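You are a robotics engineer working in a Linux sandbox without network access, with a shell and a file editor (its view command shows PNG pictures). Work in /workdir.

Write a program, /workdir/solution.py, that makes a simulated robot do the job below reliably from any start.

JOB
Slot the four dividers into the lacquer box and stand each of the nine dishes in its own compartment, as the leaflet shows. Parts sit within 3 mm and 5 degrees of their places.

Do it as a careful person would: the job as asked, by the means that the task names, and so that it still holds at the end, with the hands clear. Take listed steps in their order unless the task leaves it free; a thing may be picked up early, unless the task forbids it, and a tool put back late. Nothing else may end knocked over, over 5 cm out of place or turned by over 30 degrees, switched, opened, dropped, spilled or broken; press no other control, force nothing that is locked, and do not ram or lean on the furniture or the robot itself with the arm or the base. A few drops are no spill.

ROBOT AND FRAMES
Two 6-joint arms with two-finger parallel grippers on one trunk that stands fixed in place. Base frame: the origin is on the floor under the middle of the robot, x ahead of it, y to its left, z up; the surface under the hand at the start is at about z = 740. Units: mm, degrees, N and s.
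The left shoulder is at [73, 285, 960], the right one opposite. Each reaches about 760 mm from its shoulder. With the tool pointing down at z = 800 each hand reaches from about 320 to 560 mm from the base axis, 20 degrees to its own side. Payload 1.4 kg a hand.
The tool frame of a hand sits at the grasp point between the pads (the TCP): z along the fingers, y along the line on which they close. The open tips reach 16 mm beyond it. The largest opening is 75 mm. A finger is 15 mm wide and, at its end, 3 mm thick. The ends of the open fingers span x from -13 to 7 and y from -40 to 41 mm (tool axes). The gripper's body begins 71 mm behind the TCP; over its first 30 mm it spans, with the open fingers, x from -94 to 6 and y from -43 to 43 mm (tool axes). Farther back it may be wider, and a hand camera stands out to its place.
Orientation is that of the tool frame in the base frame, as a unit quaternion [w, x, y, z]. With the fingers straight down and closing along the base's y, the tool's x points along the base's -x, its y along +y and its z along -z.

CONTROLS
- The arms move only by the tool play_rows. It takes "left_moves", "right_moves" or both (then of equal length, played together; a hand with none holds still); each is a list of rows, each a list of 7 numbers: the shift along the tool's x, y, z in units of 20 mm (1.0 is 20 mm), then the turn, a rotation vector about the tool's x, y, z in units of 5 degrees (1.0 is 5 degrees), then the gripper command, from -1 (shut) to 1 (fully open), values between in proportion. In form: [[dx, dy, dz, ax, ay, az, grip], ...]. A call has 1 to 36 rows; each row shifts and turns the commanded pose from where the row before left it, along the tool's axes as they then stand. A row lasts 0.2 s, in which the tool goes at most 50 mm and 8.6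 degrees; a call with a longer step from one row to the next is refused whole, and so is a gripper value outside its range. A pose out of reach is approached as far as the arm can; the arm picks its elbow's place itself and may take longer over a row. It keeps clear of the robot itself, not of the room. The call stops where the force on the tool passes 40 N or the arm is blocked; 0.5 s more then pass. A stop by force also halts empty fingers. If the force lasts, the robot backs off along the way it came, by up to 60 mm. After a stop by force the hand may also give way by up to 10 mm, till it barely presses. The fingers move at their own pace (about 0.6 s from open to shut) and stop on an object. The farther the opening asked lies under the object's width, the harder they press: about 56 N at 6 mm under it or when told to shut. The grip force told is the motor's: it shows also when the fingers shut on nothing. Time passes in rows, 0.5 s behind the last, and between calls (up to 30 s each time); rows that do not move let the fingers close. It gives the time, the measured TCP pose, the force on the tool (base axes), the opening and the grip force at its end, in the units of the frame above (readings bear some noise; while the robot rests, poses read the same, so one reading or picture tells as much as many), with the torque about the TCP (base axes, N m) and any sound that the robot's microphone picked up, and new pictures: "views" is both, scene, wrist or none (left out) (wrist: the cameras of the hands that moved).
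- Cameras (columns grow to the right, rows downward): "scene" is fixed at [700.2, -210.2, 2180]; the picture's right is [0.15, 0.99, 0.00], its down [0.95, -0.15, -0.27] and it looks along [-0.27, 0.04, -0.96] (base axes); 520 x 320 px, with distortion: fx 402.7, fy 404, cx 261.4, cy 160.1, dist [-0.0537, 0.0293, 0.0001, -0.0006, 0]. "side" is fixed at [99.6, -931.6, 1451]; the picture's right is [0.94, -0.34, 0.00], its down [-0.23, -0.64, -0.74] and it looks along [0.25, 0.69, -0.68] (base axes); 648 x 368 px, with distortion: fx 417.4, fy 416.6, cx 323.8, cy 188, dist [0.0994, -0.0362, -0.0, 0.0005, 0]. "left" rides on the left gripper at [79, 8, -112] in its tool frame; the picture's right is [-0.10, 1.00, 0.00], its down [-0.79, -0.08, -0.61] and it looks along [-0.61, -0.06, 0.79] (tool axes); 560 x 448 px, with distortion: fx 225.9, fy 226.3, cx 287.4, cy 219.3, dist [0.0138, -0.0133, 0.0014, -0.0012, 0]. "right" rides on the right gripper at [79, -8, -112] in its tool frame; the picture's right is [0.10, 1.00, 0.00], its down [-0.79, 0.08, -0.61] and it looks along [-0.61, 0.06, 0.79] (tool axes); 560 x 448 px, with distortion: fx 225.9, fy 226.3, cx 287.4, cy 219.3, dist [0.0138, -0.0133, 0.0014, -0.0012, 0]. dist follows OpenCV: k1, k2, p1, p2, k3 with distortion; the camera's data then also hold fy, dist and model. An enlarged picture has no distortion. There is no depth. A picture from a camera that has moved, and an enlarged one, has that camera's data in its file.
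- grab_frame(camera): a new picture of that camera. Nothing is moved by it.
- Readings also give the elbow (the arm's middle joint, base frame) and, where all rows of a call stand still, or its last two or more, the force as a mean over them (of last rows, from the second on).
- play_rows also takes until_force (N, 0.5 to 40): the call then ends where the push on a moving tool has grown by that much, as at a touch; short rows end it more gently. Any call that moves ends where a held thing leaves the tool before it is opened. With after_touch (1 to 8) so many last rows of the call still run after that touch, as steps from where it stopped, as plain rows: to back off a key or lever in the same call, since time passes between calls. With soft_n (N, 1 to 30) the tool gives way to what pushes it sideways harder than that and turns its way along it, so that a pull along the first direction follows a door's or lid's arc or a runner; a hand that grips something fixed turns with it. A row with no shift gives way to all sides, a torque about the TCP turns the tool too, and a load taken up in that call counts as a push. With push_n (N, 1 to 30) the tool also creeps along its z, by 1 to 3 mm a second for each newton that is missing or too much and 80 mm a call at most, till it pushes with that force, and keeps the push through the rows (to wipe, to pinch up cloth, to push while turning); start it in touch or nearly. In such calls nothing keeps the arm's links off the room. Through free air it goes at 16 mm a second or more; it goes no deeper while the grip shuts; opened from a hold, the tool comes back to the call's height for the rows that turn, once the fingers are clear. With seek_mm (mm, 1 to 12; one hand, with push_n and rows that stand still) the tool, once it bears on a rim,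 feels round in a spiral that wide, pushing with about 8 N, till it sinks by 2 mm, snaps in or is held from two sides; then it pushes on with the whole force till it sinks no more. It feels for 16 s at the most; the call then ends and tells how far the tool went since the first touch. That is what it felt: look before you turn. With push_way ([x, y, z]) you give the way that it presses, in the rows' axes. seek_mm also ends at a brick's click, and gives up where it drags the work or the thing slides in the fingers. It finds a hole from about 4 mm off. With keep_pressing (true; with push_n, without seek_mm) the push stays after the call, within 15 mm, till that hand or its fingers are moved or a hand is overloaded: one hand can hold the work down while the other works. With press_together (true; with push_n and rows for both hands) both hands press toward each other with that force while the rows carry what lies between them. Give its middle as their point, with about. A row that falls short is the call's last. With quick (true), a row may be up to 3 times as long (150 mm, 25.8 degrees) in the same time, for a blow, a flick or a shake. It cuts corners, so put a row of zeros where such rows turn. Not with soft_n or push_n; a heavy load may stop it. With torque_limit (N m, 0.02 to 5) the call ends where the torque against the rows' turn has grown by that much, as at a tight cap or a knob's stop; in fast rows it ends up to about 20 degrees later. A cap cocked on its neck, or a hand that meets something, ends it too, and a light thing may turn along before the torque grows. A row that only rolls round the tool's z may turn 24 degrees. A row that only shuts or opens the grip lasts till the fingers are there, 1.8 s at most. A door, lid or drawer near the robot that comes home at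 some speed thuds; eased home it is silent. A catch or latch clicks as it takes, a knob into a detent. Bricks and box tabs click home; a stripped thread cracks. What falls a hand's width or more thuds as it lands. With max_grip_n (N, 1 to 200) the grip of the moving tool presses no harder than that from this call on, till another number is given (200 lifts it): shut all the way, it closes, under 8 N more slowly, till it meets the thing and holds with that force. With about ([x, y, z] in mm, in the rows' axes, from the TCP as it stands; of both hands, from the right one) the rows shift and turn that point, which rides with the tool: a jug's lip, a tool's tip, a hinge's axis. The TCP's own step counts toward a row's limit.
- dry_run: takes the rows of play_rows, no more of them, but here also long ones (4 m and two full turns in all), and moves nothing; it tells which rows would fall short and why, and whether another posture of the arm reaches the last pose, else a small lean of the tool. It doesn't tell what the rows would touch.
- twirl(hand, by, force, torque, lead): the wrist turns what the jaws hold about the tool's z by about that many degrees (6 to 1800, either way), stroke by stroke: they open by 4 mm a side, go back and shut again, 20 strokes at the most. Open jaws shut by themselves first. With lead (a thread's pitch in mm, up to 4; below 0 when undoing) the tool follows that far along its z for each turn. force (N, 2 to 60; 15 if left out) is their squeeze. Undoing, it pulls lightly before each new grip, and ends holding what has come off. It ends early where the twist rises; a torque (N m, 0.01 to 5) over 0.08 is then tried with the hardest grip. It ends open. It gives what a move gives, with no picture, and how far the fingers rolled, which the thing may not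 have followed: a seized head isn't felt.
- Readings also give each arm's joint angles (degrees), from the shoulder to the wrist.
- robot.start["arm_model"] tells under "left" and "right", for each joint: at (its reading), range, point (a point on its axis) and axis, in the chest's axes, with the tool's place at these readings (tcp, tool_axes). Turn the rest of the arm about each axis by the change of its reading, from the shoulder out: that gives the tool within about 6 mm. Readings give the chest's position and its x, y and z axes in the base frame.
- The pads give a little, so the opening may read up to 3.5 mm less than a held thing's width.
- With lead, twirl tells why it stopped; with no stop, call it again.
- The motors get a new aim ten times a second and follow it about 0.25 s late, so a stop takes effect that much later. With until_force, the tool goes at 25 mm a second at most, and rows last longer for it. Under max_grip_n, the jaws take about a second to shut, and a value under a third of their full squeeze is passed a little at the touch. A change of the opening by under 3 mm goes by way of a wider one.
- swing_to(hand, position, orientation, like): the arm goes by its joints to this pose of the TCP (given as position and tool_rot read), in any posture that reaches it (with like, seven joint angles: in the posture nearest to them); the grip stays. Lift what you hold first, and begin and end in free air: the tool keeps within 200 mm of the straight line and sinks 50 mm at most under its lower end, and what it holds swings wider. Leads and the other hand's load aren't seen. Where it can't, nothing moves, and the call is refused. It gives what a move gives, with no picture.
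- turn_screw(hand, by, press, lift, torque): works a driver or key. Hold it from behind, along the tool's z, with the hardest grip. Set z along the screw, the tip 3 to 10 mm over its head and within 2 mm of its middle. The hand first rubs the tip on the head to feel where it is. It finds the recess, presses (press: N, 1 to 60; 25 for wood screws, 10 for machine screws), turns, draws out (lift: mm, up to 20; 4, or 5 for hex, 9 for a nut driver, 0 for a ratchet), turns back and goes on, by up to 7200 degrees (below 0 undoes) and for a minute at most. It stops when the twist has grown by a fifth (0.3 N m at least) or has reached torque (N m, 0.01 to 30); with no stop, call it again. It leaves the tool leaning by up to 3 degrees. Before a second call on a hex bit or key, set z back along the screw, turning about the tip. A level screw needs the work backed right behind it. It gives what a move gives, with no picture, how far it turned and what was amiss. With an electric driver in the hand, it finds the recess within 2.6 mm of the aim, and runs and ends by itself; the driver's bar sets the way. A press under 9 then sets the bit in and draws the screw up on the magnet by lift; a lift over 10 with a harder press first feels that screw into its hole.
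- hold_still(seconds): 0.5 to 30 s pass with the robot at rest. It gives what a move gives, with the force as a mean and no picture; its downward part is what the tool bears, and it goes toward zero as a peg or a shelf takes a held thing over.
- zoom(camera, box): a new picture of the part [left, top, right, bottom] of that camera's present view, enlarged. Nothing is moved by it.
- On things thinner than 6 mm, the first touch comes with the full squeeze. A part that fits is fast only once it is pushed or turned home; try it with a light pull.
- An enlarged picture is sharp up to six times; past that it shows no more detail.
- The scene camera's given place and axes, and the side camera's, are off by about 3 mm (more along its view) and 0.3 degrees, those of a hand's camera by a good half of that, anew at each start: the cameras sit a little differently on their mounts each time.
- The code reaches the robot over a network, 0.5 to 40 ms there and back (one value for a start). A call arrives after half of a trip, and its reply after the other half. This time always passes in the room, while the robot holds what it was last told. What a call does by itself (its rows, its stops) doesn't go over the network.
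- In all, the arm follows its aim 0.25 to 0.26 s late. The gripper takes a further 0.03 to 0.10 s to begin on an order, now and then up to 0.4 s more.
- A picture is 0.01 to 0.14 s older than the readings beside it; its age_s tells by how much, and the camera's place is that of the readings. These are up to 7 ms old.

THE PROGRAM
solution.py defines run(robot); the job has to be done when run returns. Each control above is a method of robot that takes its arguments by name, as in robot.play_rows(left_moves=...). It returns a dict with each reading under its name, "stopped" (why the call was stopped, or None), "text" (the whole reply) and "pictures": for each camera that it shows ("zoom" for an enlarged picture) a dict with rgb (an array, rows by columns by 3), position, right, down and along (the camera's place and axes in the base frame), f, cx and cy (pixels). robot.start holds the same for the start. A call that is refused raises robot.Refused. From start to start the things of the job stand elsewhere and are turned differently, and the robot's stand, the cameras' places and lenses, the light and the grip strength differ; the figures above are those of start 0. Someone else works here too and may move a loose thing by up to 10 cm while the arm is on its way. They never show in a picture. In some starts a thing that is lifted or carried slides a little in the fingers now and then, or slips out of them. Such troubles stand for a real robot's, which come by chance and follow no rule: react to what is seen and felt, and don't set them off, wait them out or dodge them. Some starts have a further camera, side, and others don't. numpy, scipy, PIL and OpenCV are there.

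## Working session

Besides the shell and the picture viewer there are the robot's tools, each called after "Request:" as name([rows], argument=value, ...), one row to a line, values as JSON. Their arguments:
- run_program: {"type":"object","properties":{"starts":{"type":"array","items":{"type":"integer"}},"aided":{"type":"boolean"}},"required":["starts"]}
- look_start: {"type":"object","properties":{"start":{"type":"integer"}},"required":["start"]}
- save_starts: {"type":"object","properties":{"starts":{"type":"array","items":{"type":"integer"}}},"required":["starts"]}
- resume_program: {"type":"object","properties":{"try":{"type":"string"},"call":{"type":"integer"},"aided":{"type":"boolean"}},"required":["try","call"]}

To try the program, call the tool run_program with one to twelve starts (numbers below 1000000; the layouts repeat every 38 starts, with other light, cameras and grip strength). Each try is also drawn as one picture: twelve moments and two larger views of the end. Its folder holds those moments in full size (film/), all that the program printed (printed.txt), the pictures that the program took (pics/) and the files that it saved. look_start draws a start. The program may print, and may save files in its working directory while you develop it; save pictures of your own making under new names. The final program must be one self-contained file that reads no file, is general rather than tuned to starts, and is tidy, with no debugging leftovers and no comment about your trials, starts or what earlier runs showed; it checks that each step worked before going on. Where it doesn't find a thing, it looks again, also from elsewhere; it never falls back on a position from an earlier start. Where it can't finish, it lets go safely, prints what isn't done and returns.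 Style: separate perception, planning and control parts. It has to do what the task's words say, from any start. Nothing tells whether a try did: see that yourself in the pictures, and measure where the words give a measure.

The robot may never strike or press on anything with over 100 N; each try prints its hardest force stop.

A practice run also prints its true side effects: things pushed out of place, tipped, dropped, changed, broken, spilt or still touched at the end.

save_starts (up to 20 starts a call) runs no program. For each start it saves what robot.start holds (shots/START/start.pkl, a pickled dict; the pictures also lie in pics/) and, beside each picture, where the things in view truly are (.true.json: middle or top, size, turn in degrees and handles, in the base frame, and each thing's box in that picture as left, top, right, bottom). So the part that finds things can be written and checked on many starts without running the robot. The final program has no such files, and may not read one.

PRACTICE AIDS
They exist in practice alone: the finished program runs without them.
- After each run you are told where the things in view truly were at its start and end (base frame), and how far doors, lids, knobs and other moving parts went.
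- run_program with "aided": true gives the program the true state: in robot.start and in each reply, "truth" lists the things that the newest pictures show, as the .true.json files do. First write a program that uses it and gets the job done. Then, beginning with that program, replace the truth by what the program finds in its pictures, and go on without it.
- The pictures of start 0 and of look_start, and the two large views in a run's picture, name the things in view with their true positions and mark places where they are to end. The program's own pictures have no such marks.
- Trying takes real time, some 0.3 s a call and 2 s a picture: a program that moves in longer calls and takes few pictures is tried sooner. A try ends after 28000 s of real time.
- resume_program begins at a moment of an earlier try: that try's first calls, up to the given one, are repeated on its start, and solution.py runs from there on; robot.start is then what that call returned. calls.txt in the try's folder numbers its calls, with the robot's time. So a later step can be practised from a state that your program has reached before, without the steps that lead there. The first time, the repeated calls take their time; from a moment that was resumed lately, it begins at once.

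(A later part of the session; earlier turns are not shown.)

```bash
cd /workdir; ls; wc -l src/*.py; cd dev; python3 ov.py 023
```

```text
dev
pics
runs
shots
solution.py
src
start0
  155 src/p0_base.py
  166 src/p1_edges.py
  125 src/p2_shapes.py
  214 src/p3_survey.py
  336 src/p4_plan.py
  197 src/p5_arm.py
  426 src/p6_job.py
 1619 total
023_start39 PLAI64 + PLAI92 + BLAC125 + BLAC155 + BLAC180 =0.4 EGG200 =2.6 EGG216 =5.3 EGG233 =0.4 KELP250 =0.4 FISH267 =4.0 FISH286 =1.9 PRAW304 =0.6 CHES322 =0.3 LOTU341 =2.0 SALM358 =411.0 SALM381 =0.7 CARR401 =1.0 All dividers and dishes are in their places.
023_start42 PLAI62 + PLAI92 + BLAC122 + BLAC150 + BLAC179 =2.7 BLAC199 =0.8 EGG220 =1.6 KELP250 =0.9 FISH267 =1.5 PRAW286 =1.8 CHES306 =1.1 LOTU323 =4.7 LOTU341 =0.6 SALM365 =1.8 CARR386 =0.7 All dividers and dishes are in their places.
023_start43 PLAI63 + PLAI93 + BLAC125 + BLAC153 + BLAC184 =2.6 BLAC203 =2.0 BLAC221 =1.5 EGG238 =1.6 KELP256 =1.2 FISH276 =3.1 FISH296 =2.5 FISH313 =1.5 PRAW332 =1.0 CHES350 =1.6 LOTU371 =1.2 SALM389 =0.8 CARR406 =2.2 CARR425 =1.4 All dividers and dishes are in their places.
023_start44 PLAI64 + PLAI97 + BLAC128 + BLAC156 + BLAC188 =4.0 BLAC210 =0.7 EGG233 <c238 nosee egg roll dish> EGG252 <c261 right row 16 SLIP [499. -53. 831.] 18.6> EGG274 <c274 egg roll dish UNSEEN> EGG286 <c286 egg roll dish UNSEEN> EGG297 <c297 egg roll dish UNSEEN> EGG308 <c308 egg roll dish UNSEEN> EGG320 <c320 egg roll dish UNSEEN> EGG332 <c332 egg roll dish UNSEEN> Not in place: egg roll dish, kelp roll dish, fish cake dish, prawn dish, chestnut dish, lotus root dish, salmon roe dish, carrot dish
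023_start46 PLAI64 + PLAI98 + BLAC129 + BLAC156 + BLAC181 =2.4 BLAC201 =0.9 EGG221 =0.8 KELP241 =1.2 FISH260 =1.3 PRAW282 =1.4 CHES297 =0.5 LOTU314 <c316 nosee lotus root dish> LOTU329 =2.1 LOTU349 =2.3 LOTU372 =1.8 SALM390 =0.9 CARR409 =1.6 All dividers and dishes are in their places.
023_start47 PLAI64 + PLAI89 + BLAC117 + BLAC146 + BLAC172 =0.7 EGG194 =3.0 EGG214 =4.3 EGG231 =0.8 KELP253 =2.7 KELP274 =1.6 FISH293 =1.7 PRAW310 =1.4 CHES327 =1.9 LOTU344 =0.7 SALM363 =0.8 CARR378 =1.7 All dividers and dishes are in their places.
023_start53 PLAI64 + PLAI94 + BLAC121 + BLAC146 + BLAC175 =1.5 EGG197 =2.0 EGG217 =1.8 KELP237 =1.1 FISH254 =2.0 PRAW272 =1.5 CHES289 <c294 nosee chestnut dish> CHES308 <c312 right arm was stopped: row 5 (row 5: arm would meet robot's body> CHES326 <c330 right arm was stopped: row 2 (row 2: arm would meet robot's body> Not in place: chestnut dish, lotus root dish, salmon roe dish, carrot dish
023_start56 PLAI64 + PLAI93 + BLAC124 + BLAC156 + BLAC185 =1.2 EGG204 =2.9 EGG231 =1.2 KELP249 =0.3 FISH267 =1.0 PRAW287 =2.1 PRAW304 =1.0 CHES325 <c335 right row 11 SLIP [ 430. -179. 833.] 20.3> CHES348 =2.2 CHES368 =1.5 LOTU385 =1.4 SALM402 <c410 right row 13 SLIP [288. -70. 829.] 20.0> SALM423 <c423 salmon roe dish UNSEEN> SALM435 <c435 salmon roe dish UNSEEN> SALM446 <c446 salmon roe dish UNSEEN> SALM457 <c457 salmon roe dish UNSEEN> SALM469 <c469 salmon roe dish UNSEEN> SALM481 <c481 salmon roe dish is out of reach> SALM492 <c492 salmon roe dish is out of reach> Not in place: salmon roe dish, carrot dish
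023_start60 PLAI63 + PLAI95 + BLAC135 + BLAC168 + BLAC204 + BLAC235 =2.4 BLAC254 =3.4 BLAC278 =1.3 EGG297 <c307 right row 11 SLIP [ 659. -198. 830.] 18.5> EGG321 =1.4 KELP347 =1.8 FISH367 =0.4 PRAW389 =1.3 CHES408 =0.4 LOTU427 =0.7 SALM445 =0.7 CARR462 =1.4 All dividers and dishes are in their places.
023_start65 PLAI64 + PLAI94 - + BLAC140 + BLAC167 + BLAC196 =1.2 EGG214 =4.7 EGG236 =4.2 EGG256 =4.3 EGG274 =2.3 EGG293 =2.3 EGG311 =2.3 EGG330 =0.8 KELP348 =1.2 FISH367 =1.7 PRAW387 =0.3 CHES404 =1.0 LOTU421 =2.7 LOTU438 =2.2 LOTU461 =2.5 LOTU484 =2.0 LOTU505 =2.4 LOTU529 =2.7 LOTU550 =2.9 LOTU573 =2.9 Not in place: lotus root dish, salmon roe dish, carrot dish
023_start72 PLAI63 + PLAI92 + BLAC123 + BLAC150 + BLAC180 =0.7 EGG201 =1.5 KELP221 =2.7 KELP249 =0.7 FISH266 <c268 right arm cannot reach there> FISH282 <c285 nosee fish cake dish> FISH299 <c302 right arm cannot reach there> FISH316 <c319 right arm cannot reach there> FISH333 <c336 right arm cannot reach there> FISH350 <c353 right arm cannot reach there> FISH367 <c370 right arm cannot reach there> FISH384 <c387 right arm cannot reach there> Not in place: fish cake dish, prawn dish, chestnut dish, lotus root dish, salmon roe dish, carrot dish
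023_start73 PLAI60 + PLAI90 + BLAC125 + BLAC150 + BLAC181 =3.6 BLAC202 =1.7 EGG223 =2.0 KELP246 =3.9 KELP268 =0.5 FISH285 =1.3 PRAW306 =1.8 CHES323 =1.1 LOTU340 =0.5 SALM358 =1.6 CARR377 <c377 carrot dish is out of reach> CARR391 <c391 carrot dish is out of reach> CARR403 <c403 carrot dish is out of reach> CARR414 <c414 carrot dish is out of reach> CARR425 <c425 carrot dish is out of reach> CARR437 <c437 carrot dish is out of reach> CARR449 <c449 carrot dish is out of reach> CARR460 <c460 carrot dish is out of reach> Not in place: carrot dish
```

```bash
cd /workdir; cat src/p6_job.py
```

```text
# ======================================================================================================
# Control: the job
# ======================================================================================================

BAR_GRIP, DISH_GRIP = 45.0, 30.0
LOW_CORNER = pose(-X * BAR_HALF)
ENTRY_GAPS = (2.0, 3.6, 1.0)    # how far from the wall a divider's end is let down, try by try
WALL_PULL = -4.0                # a divider's end is drawn this far past the wall, so that it stays against it
WELL_PLACED = 2.0               # a dish that is farther than this from its place is set again
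MOST_SETBACKS = 5


class Job:
    def __init__(self, robot):
        self.robot, self.layout = robot, Layout()
        self.arms = {side: Arm(robot, side) for side in ("right", "left")}
        self.models = {side: arm.model for side, arm in self.arms.items()}
        self.arm = self.arms["right"]       # the one at work; the other is parked
        self.load, self.calibrated = None, False
        self.bar_rest = None                # where a divider can be stood on the tray again
        self.perch = None                   # the posture in free air from which the hand has gone down to work

    # ---- Getting about

    def travel(self, joints):
        arm, load = self.arm, self.load
        balls = hand_balls(arm.side, max(arm.width, arm.opening))
        path = route(arm.model, arm.joints, joints, np.concatenate([balls, load.balls()]) if load else balls,
                     self.layout.solids(), load and load.pose) if np.isfinite(joints).all() else None
        if path is None:
            raise Trouble(f"the {arm.side} arm has no clear way")
        self.perch = None
        arm.sweep(path)
        self.perch = joints

    def travel_to(self, tool):
        self.travel(self.arm.model.joints(tool))

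    def park(self):
        joints = PARKED[self.arm.side].copy()
        if self.load:
            joints[3] = min(joints[3] - np.degrees(np.arcsin(self.load.grasp.tool[0, 2])), JOINT_MAX[3] - 2)
        if np.abs(self.arm.joints - joints).max() > 5:
            self.travel(joints)

    def use(self, side):
        if self.arm.side != side:
            self.park()
            self.arm, self.perch = self.arms[side], None
            self.arm.take_stock()
        return self.arm

    def fold_arms(self):
        for side, arm in self.arms.items():
            arm.take_stock()
            folded = np.concatenate([arm.joints[:1], PARKED[side][1:]])
            arm.follow(np.concatenate([glide(arm.model, arm.joints, folded), glide(arm.model, folded, PARKED[side])]))
        self.arm.take_stock()

    def back_off(self):
        """After a setback, bring the hand into free air and see whether it still holds its part."""
        arm, perch, self.perch = self.arm, self.perch, None
        arm.model.setbacks.append(arm.joints)
        if perch is not None:
            arm.follow(glide(arm.model, arm.joints, perch, pace=0.4))
        arm.take_stock()
        if self.load:
            self.load.stopover, self.load.setbacks = None, self.load.setbacks + 1
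            if not self.holds(self.load.name):
                self.carry(None)

    def carry(self, load):
        self.load, self.arm.weight = load, DISH_WEIGHT if load and load.name in CELLS else 0.0

    def holds(self, name):
        least, most = (38, 58) if name in CELLS else (1.2, 7.5)
        return least < self.arm.width < most

    def take(self, load, force):
        opening = self.arm.opening
        self.arm.grip(0, max_grip_n=force)
        if not self.holds(load.name):
            self.arm.grip(opening)
            raise Trouble(f"the fingers missed the {title(load.name)}")
        self.carry(load)

    def release(self, opening):
        self.arm.grip(opening)
        self.carry(None)

    # ---- Looking

    def table_view(self):
        whole = View(self.robot.grab_frame(camera="scene")["pictures"]["scene"])
        size = whole.size * 0.35
        corners = [(whole.size - size) * (column, row) for row in (0, 0.5, 1) for column in (0, 0.5, 1)]
        return stitched(whole, [enlarged(self.robot, "scene", corner, size) for corner in corners], 3)

    def survey(self):
        """Look over the table afresh. Only what is in the box is carried over, and only if it is still there."""
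        self.park()
        view, before = self.table_view(), self.layout
        box = find_box(view, before.filled)
        if box is None:
            raise Trouble("the box is not to be seen")
        racked, dishes = find_racked_bars(view), find_dishes(view, box)
        racked += [(kind, box @ inv(before.box) @ bar) for kind, bar in before.racked if before.in_box(bar[:3, 3])]
        placed = {name for name in before.placed & set(dishes) if distance(dishes[name], box @ CELLS[name]) < 3}
        things = [box, *dishes.values(), *(bar for _, bar in racked), *before.spots]
        spots = find_free_spots(view, things) + list(dishes.values())
        self.layout = Layout(box, find_leaflet(view), racked, before.filled, dishes, placed, spots)

    def sight_box(self, view, guess, doubt, share=0.6):
        """The box as the hand's camera places it."""
        solids = [apply(guess @ inv(self.layout.box) @ frame, DISH_HULL) for frame in self.layout.dishes.values()]
        hidden = view.covered(solids + ([self.load.corners(self.arm.tool)] if self.load else []))
        outline, doubt = partial(box_outline, filled=self.layout.filled), np.repeat([doubt, doubt / 3], 3)
        fits = []
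        for scatter in np.random.default_rng(0).normal(size=(6, 6)) * np.linspace(0, 1, 6)[:, None] ** 0.3:
            pivot = self.arm.tool @ nudge(scatter * doubt)
            fits.append(fit_shape(view, outline, pivot @ inv(self.arm.tool) @ guess, doubt, pivot, hidden))
            fit = max(fits, key=lambda fit: fit.share)
            if fit.holds(0.85) or fit.holds(share) and sum(other.share > fit.share - 0.02 for other in fits) > 1:
                break
        if not fit.holds(share, 40):
            raise Trouble("the hand's camera does not show the box where it was")
        return fit.pose

    def calibrate(self):
        """Learn the arms' errors from views of the box. They count only if the box has stayed in its place."""
        box = self.layout.box
        for side in self.arms:
            arm, misses = self.use(side), 0
            arm.model.forget()
            for tool in calibration_views(arm.model, self.layout):
                self.travel_to(tool)
                try:
                    seen = self.sight_box(arm.look(), box, 4 if arm.model.sightings else 9, 0.68)
                    arm.model.learn(arm.joints, box @ inv(seen) @ arm.tool)
                except Trouble:
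                    misses += 1
                    if misses > 2:
                        raise
        self.survey()
        if np.any(np.abs(twist(box, self.layout.box)) > (2, 2, 2, 1, 1, 0.6)):
            raise Trouble("the box has moved")
        self.calibrated = True

    # ---- Dividers

    def sight_bar(self, kind, guess, doubt):
        """A standing divider as the hand's camera places it."""
        view, ground = self.arm.look(), "box" if self.layout.in_box(guess[:3, 3]) else "tray"
        pivot = pose(self.arm.tool[:3, 3], guess[:3, :3])
        fit = fit_shape(view, partial(bar_outline, kind=kind, ground=ground), guess, doubt, pivot)
        if not (fit.holds(0.5) and bar_ends_there(view, fit.pose, kind, ground)):
            raise Trouble(f"the hand's camera does not show the {title(kind)} where it was")
        return fit.pose

    def sight_held_bar(self, view, ground):
        """Note how the divider sits in the fingers, where it may have slid or sagged."""
        arm, load = self.arm, self.load
        bar, pads = arm.tool @ between_pads(load.pose, BAR_TOP), apply(arm.tool, 10 * Z)
        close = arm.look_closer(view, [pads, *apply(bar, [(-BAR_HALF - 10, 0, height) for height in (-5, BAR_TOP)])])
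        pivot, outline = pose(pads, bar[:3, :3]), partial(bar_outline, kind=load.name, ground=ground)
        fits = [fit_shape(close, outline, pivot @ nudge((0, 0, 0, 0, sag, 0)) @ inv(pivot) @ bar,
                          (slide, 0.7, slide / 3, 0.2, 2.5, 0.2), pivot) for slide, sag in ((0.7, 0), (3, 0), (3, 7), (3, -6))]
        fits = [fit for fit in fits if fit.holds(0.6) and bar_ends_there(close, fit.pose, load.name, ground)]
        if not fits:
            raise Trouble(f"the hand's camera does not show the {title(load.name)} in the fingers")
        load.pose = inv(arm.tool) @ next(fit.pose for fit in fits if all(fit.share > other.share - 0.04 for other in fits))
        if tilt_of(load.grasp.tool @ load.pose) > 3:
            load.grasp = replace(load.grasp, tool=inv(load.pose))

    def fetch_bar(self, kind, slot):
        layout = self.layout
        choice = [index for index, (other, _) in enumerate(layout.racked) if other == kind]
        choice = [index for index in choice if layout.in_box(layout.racked[index][1][:3, 3])] or choice
        moves = {index: plan_bar(self.models, layout, index, slot) for index in choice}
        index = min(filter(moves.get, moves), key=lambda index: moves[index].cost, default=None)
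        if index is None:
            raise Trouble(f"no {title(kind)} is to be seen within reach")
        move = moves[index]
        arm, bar, hold = self.use(move.side), layout.racked[index][1] @ move.pick.spin, move.grasp.tool
        focus, slack = pose(rotation=hold[:3, :3].T), (2.5, 1.5, 2, 1, 0.7, 0.6)

        def sight(doubt=(2, 2, 0.05, 0.01, 0.01, 0.4)):
            nonlocal bar
            bar = self.sight_bar(kind, bar, doubt)
            return bar @ hold

        for tool in side_views(arm.model, layout, bar)[:1]:
            arm.opening = FULL_OPENING
            self.travel_to(tool)
            sight((7, 7, 3, 0.1, 0.3, 1))
        arm.opening = BAR_OPENING
        self.travel_to(pose(move.pick.way) @ bar @ hold)
        goal = sight((3, 3, 0.05, 0.01, 0.01, 0.6))
        arm.settle(pose(0.4 * move.pick.way) @ goal, focus, (3, 3, 3, 1, 1, 1))
        arm.settle(goal, focus, slack)
        goal = arm.align(sight, focus, slack)
        self.take(Load(kind, between_pads(inv(arm.tool) @ bar, BAR_TOP), move.grasp), BAR_GRIP)
        del layout.racked[index]
        if self.bar_rest is None or not layout.in_box(bar[:3, 3]) and distance(bar, self.bar_rest) > 15:
            self.bar_rest = layout.beside(bar)
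        arm.step(raised(arm.tool, 14), self.load.pose, (1, 1, 2, 1, 0.5, 0.5), pace=0.25)
        arm.step(pose(move.pick.way) @ goal)

    def insert_bar(self, slot, way, gap):
        """Dip the end under the camera into its slot, draw it to the wall, then let the far end feel its way in."""
        arm, load, box = self.arm, self.load, self.layout.box

        def at(depth, gap, aside=0.0, slope=BAR_SLOPE, swing=0.0):
            return box @ slot @ entry_pose(depth, gap, aside, slope, swing) @ inv(load.pose)

        def sight(depth, gap):
            nonlocal box
            box = self.sight_box(arm.look(), box, 1.5)
            return at(depth, gap)

        self.travel_to(pose(way) @ box @ slot @ showing_pose(load.grasp))
        view = arm.look()
        self.sight_held_bar(view, "box")
        box, corner = self.sight_box(view, box, 4), load.pose @ LOW_CORNER
        arm.settle(at(-7, gap), corner, (1.5, 1.5, 2, 0.6, 0.5, 0.5))
        arm.align(partial(sight, -4, gap), corner, (0.9, 0.9, 2.2, 1.3, 0.8, 0.35))
        arm.step(at(5, gap - 0.5), corner, (0.5, 0.5, 1.5, 2, 1.2, 0.3), pace=0.15)
        slack = (0.5, 0.5, 1, 1.5, 1, 0.15)
        arm.feel_along([at(5 + 0.4 * row, max(WALL_PULL, -1.5 * row), aside)
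                        for row, aside in enumerate((0, 0, 0, 1.5, 2.5, 0, -1.5, -2.5, 0, 0))], corner, slack)
        short, aside, high = arm.miss(sight(8, 0), corner)[:3]
        entered = abs(short) < 3 and abs(aside) < 2 and high < 4
        print("   ENTER", short.round(1), aside.round(1), high.round(1))
        if entered:
            arm.feel_along([at(10 + row, WALL_PULL, swing=swing)
                            for row, swing in enumerate((0, 0, 0, 0, 0, 0.4, 0.8, 0, -0.4, -0.8, 0))], corner, slack)
            arm.feel_along([at(21, -1, slope=slope) for slope in np.linspace(BAR_SLOPE, -0.3, 7)], corner, slack)
            sight(0, 0)
            ends = apply(inv(box @ slot) @ arm.tool @ load.pose, [-X * BAR_HALF, X * BAR_HALF])
            print("   ENDS", ends[:, 2].round(1))
            entered = ends[:, 2].max() < 14
        if not entered:
            arm.step(at(-8, 1.5), corner, slack, pace=0.25)
        return entered

    def inspect_bar(self, kind, slot):
        """Look from the side whether a divider has gone right down. If not, note where it stands."""
        arm, layout = self.arm, self.layout
        outline = partial(bar_outline, kind=kind, ground="box")
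        arm.opening = FULL_OPENING
        for tool in side_views(arm.model, layout, layout.box @ slot)[:3]:
            self.travel_to(tool)
            view = arm.look()
            box = self.sight_box(view, layout.box, 4)
            home = fit_shape(view, outline, box @ slot, (0.5, 0.3, 0.4, 0.5, 0.1, 0.1))
            high = best_fit(view, outline, [box @ slot @ stand for stand in HIGH_STANDS], (3, 2, 3, 2, 1.5, 1))
            if home.holds(max(0.45, high.share - 0.1)):
                layout.filled.append((kind, slot))
                return
            if high.holds(0.55):
                layout.racked.append((kind, layout.box @ inv(box) @ high.pose))
                return
        raise Trouble(f"the {title(kind)} is not to be seen in its slot")

    def deliver_bar(self, kind, slot):
        load = self.load
        for gap in ENTRY_GAPS[load.setbacks:]:
            (put,) = bar_stations(self.arm.model, self.layout, self.layout.box @ slot, [load.grasp], BAR_RELEASE)[1]
            if put and self.insert_bar(slot @ put.spin, put.way, gap):
                break
        else:
            self.return_bar()
            raise Trouble(f"the {title(kind)} does not go into its slot")
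        self.release(BAR_RELEASE)
        self.arm.step(pose(put.way) @ self.arm.tool)
        self.inspect_bar(kind, slot @ put.spin)

    def return_bar(self):
        """Stand the divider on the tray again. Its foot is pressed down a little, which sets it level in the fingers."""
        arm, load = self.arm, self.load
        (put,) = bar_stations(arm.model, self.layout, self.bar_rest, [load.grasp], BAR_RELEASE)[1]
        if put is None:
            raise Trouble(f"there is no place within reach for the {title(load.name)}")
        goal = self.bar_rest @ put.spin @ inv(load.pose)
        self.travel_to(pose(put.way) @ goal)
        arm.settle(raised(goal, 6), load.pose, (3, 1.5, 3, 1, 1, 1))
        arm.step(raised(goal, -4), load.pose, pace=0.25)
        self.release(BAR_RELEASE)
        arm.step(pose(put.way) @ goal)

    # ---- Dishes

    def sight_dish(self, view, name, guess, doubt):
        nearer = [apply(frame, DISH_HULL) for other, frame in self.layout.dishes.items()
                  if other != name and distance(frame, view.pose) < distance(guess, view.pose)]
        sunk = self.layout.in_box(guess[:3, 3]) and guess[2, 3] < TABLE_Z + BOX_TOP
        fit = fit_shape(view, partial(dish_outline, sunk=sunk), guess, doubt, guess @ pose(Z * DISH_RIM), view.covered(nearer, 1))
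        if not (fit.holds(0.55) and looks_like(view, fit.pose, name)):
            raise Trouble(f"the hand's camera does not show the {title(name)} where it was")
        return fit.pose

    def fetch_dish(self, name):
        layout = self.layout
        if name not in layout.dishes:
            raise Trouble(f"the {title(name)} is not to be seen")
        move = plan_dish(self.models, layout, name)
        if move is None or move.cost > 13:
            move = plan_dish(self.models, layout, name, layout.rests(name, layout.dishes[name])[:45])
        if move is None:
            raise Trouble(f"the {title(name)} is out of reach")
        arm, hold, way = self.use(move.side), move.grasp.tool, pose(move.pick.way)
        dish = pose(layout.dishes[name][:3, 3]) @ move.pick.spin
        focus, slack = pose(8 * Z, hold[:3, :3].T), (2.5, 2, 2.5, 1.2, 2, 3)

        def sight(doubt=(2, 2, 1, 0.5, 0.5, 0.01)):
            nonlocal dish
            dish = self.sight_dish(arm.look(), name, dish, doubt)
            return arm.model.within_reach(pose(apply(dish, 26 * Z) - 26 * Z) @ move.pick.spin @ hold)

        arm.opening = DISH_OPENING
        self.travel_to(way @ dish @ hold)
        goal = sight((5, 5, 2, 0.7, 0.7, 0.01))
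        arm.settle(pose(0.6 * move.pick.way) @ goal, focus, (5, 2, 7, 2, 3, 3))
        arm.settle(goal, focus, slack)
        goal = arm.align(sight, focus, slack)
        self.take(Load(name, between_pads(inv(arm.tool) @ dish, DISH_RIM), move.grasp, move.stopover), DISH_GRIP)
        del layout.dishes[name]
        arm.step(way @ goal)

    def deliver_dish(self, name):
        """Put the dish where it was meant to go, or else on the nearest free place that the hand can reach."""
        layout, load = self.layout, self.load
        wanted = layout.box @ CELLS[name] if load.stopover is None else load.stopover
        for place in (wanted, *layout.rests(name, wanted)):
            (put,) = dish_stations(self.arm.model, layout, name, place, [load.grasp])[1]
            if put and (load.grasp.firm or not layout.in_box(place[:3, 3])):
                break
        else:
            raise Trouble(f"there is no place within reach for the {title(name)}")
        self.stand_dish(pose(place[:3, 3]) @ put.spin, put.way)
        off = inv(layout.box @ CELLS[name]) @ layout.dishes[name]
        if np.hypot(*off[:2, 3]) < WELL_PLACED and tilt_of(off) < 4:
            layout.placed.add(name)

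    def stand_dish(self, place, way):
        """Lower the dish, steering by the box if it goes in there, let go, and note where it has come to stand."""
        arm, load, box = self.arm, self.load, self.layout.box
        target, in_box = inv(box) @ place, self.layout.in_box(place[:3, 3])

        def at(height):
            rotation = (box @ target @ load.grasp.tool)[:3, :3]
            askew = np.degrees(np.cross(rotation @ load.pose[:3, 2], box[:3, 2]))
            rotation = turn(askew * min(1, 4 / (np.linalg.norm(askew) + 1e-9))) @ rotation
            dip = 20 * np.sin(np.radians(tilt_of(rotation @ load.pose[:3, :3])))
            return pose(apply(box @ target, Z * (height + dip)) - rotation @ load.pose[:3, 3], rotation)

        def sight(height, doubt=1.5, slip=(1, 0.01, 1, 0.01, 0.3, 0.01)):
            nonlocal box
            view = arm.look()
            load.pose = inv(arm.tool) @ self.sight_dish(view, load.name, arm.tool @ held, slip)
            box = self.sight_box(view, box, doubt) if in_box else box
            return at(height)

        self.travel_to(pose(way) @ place @ load.grasp.tool)
        held = load.pose
        arm.settle(pose(0.7 * way) @ sight(0, 4, (4, 0.2, 4, 0.2, 4, 0.01)), load.pose, (3, 3, 3, 1.5, 1.5, 3))
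        held = load.pose
        arm.settle(at(7), load.pose, (2, 2, 3, 1.5, 1.5, 4))
        if in_box:
            arm.align(partial(sight, 2.5), load.pose, (1.2, 1.2, 2.4, 2, 2, 6), looks=4)
        else:
            arm.step(at(-4), load.pose, (1, 1, 1, 2.5, 2.5, 5), pace=0.25)
        dish = arm.tool @ load.pose
        self.release(DISH_OPENING - 2)
        self.layout.dishes[load.name] = place
        arm.step(pose(way) @ arm.tool)
        view = arm.look()
        if in_box:
            box = self.sight_box(view, box, 2)
            dish = self.sight_dish(view, load.name, box @ target, (2, 2, 0.1, 0.3, 0.3, 0.01))
        else:
            dish = self.sight_dish(view, load.name, dish, (3, 3, 3, 2, 2, 0.01))
        self.layout.dishes[load.name] = self.layout.box @ inv(box) @ dish

    # ---- The order of the work

    def next_step(self):
        """What the leaflet asks for next, or None when all is in."""
        layout = self.layout
        if not self.calibrated:
            return self.calibrate
        if len(layout.filled) < len(SLOTS):
            return partial(self.deliver_bar if self.load else self.fetch_bar, *SLOTS[len(layout.filled)])
        if self.load:
            return partial(self.deliver_dish, self.load.name)
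        return next((partial(self.fetch_dish, name) for name in CELLS if name not in layout.placed), None)

    def undone(self):
        return ([title(kind) for kind, _ in SLOTS[len(self.layout.filled):]]
                + [title(name) for name in CELLS if name not in self.layout.placed])

    def work(self):
        """Go through the steps until a fresh look over the table finds nothing left, or nothing gets on any more."""
        self.fold_arms()
        fewest, idle, upset, looked = np.inf, 0, False, False
        while idle < 3 * MOST_SETBACKS and (self.undone() or not looked):
            idle += 1
            if len(self.undone()) < fewest:
                idle, fewest = 0, len(self.undone())
                for model in self.models.values():
                    model.setbacks.clear()
            try:
                if upset:
                    self.back_off()
                step = None if upset or self.layout.box is None else self.next_step()
                (step or self.survey)()
                upset, looked = False, step is None
            except (Trouble, self.robot.Refused) as trouble:
                print(f"Setback: {trouble}")
                upset = True


def run(robot):
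    job = Job(robot)
    job.work()
    print("Not in place: " + ", ".join(job.undone()) if job.undone() else "All dividers and dishes are in their places.")
```

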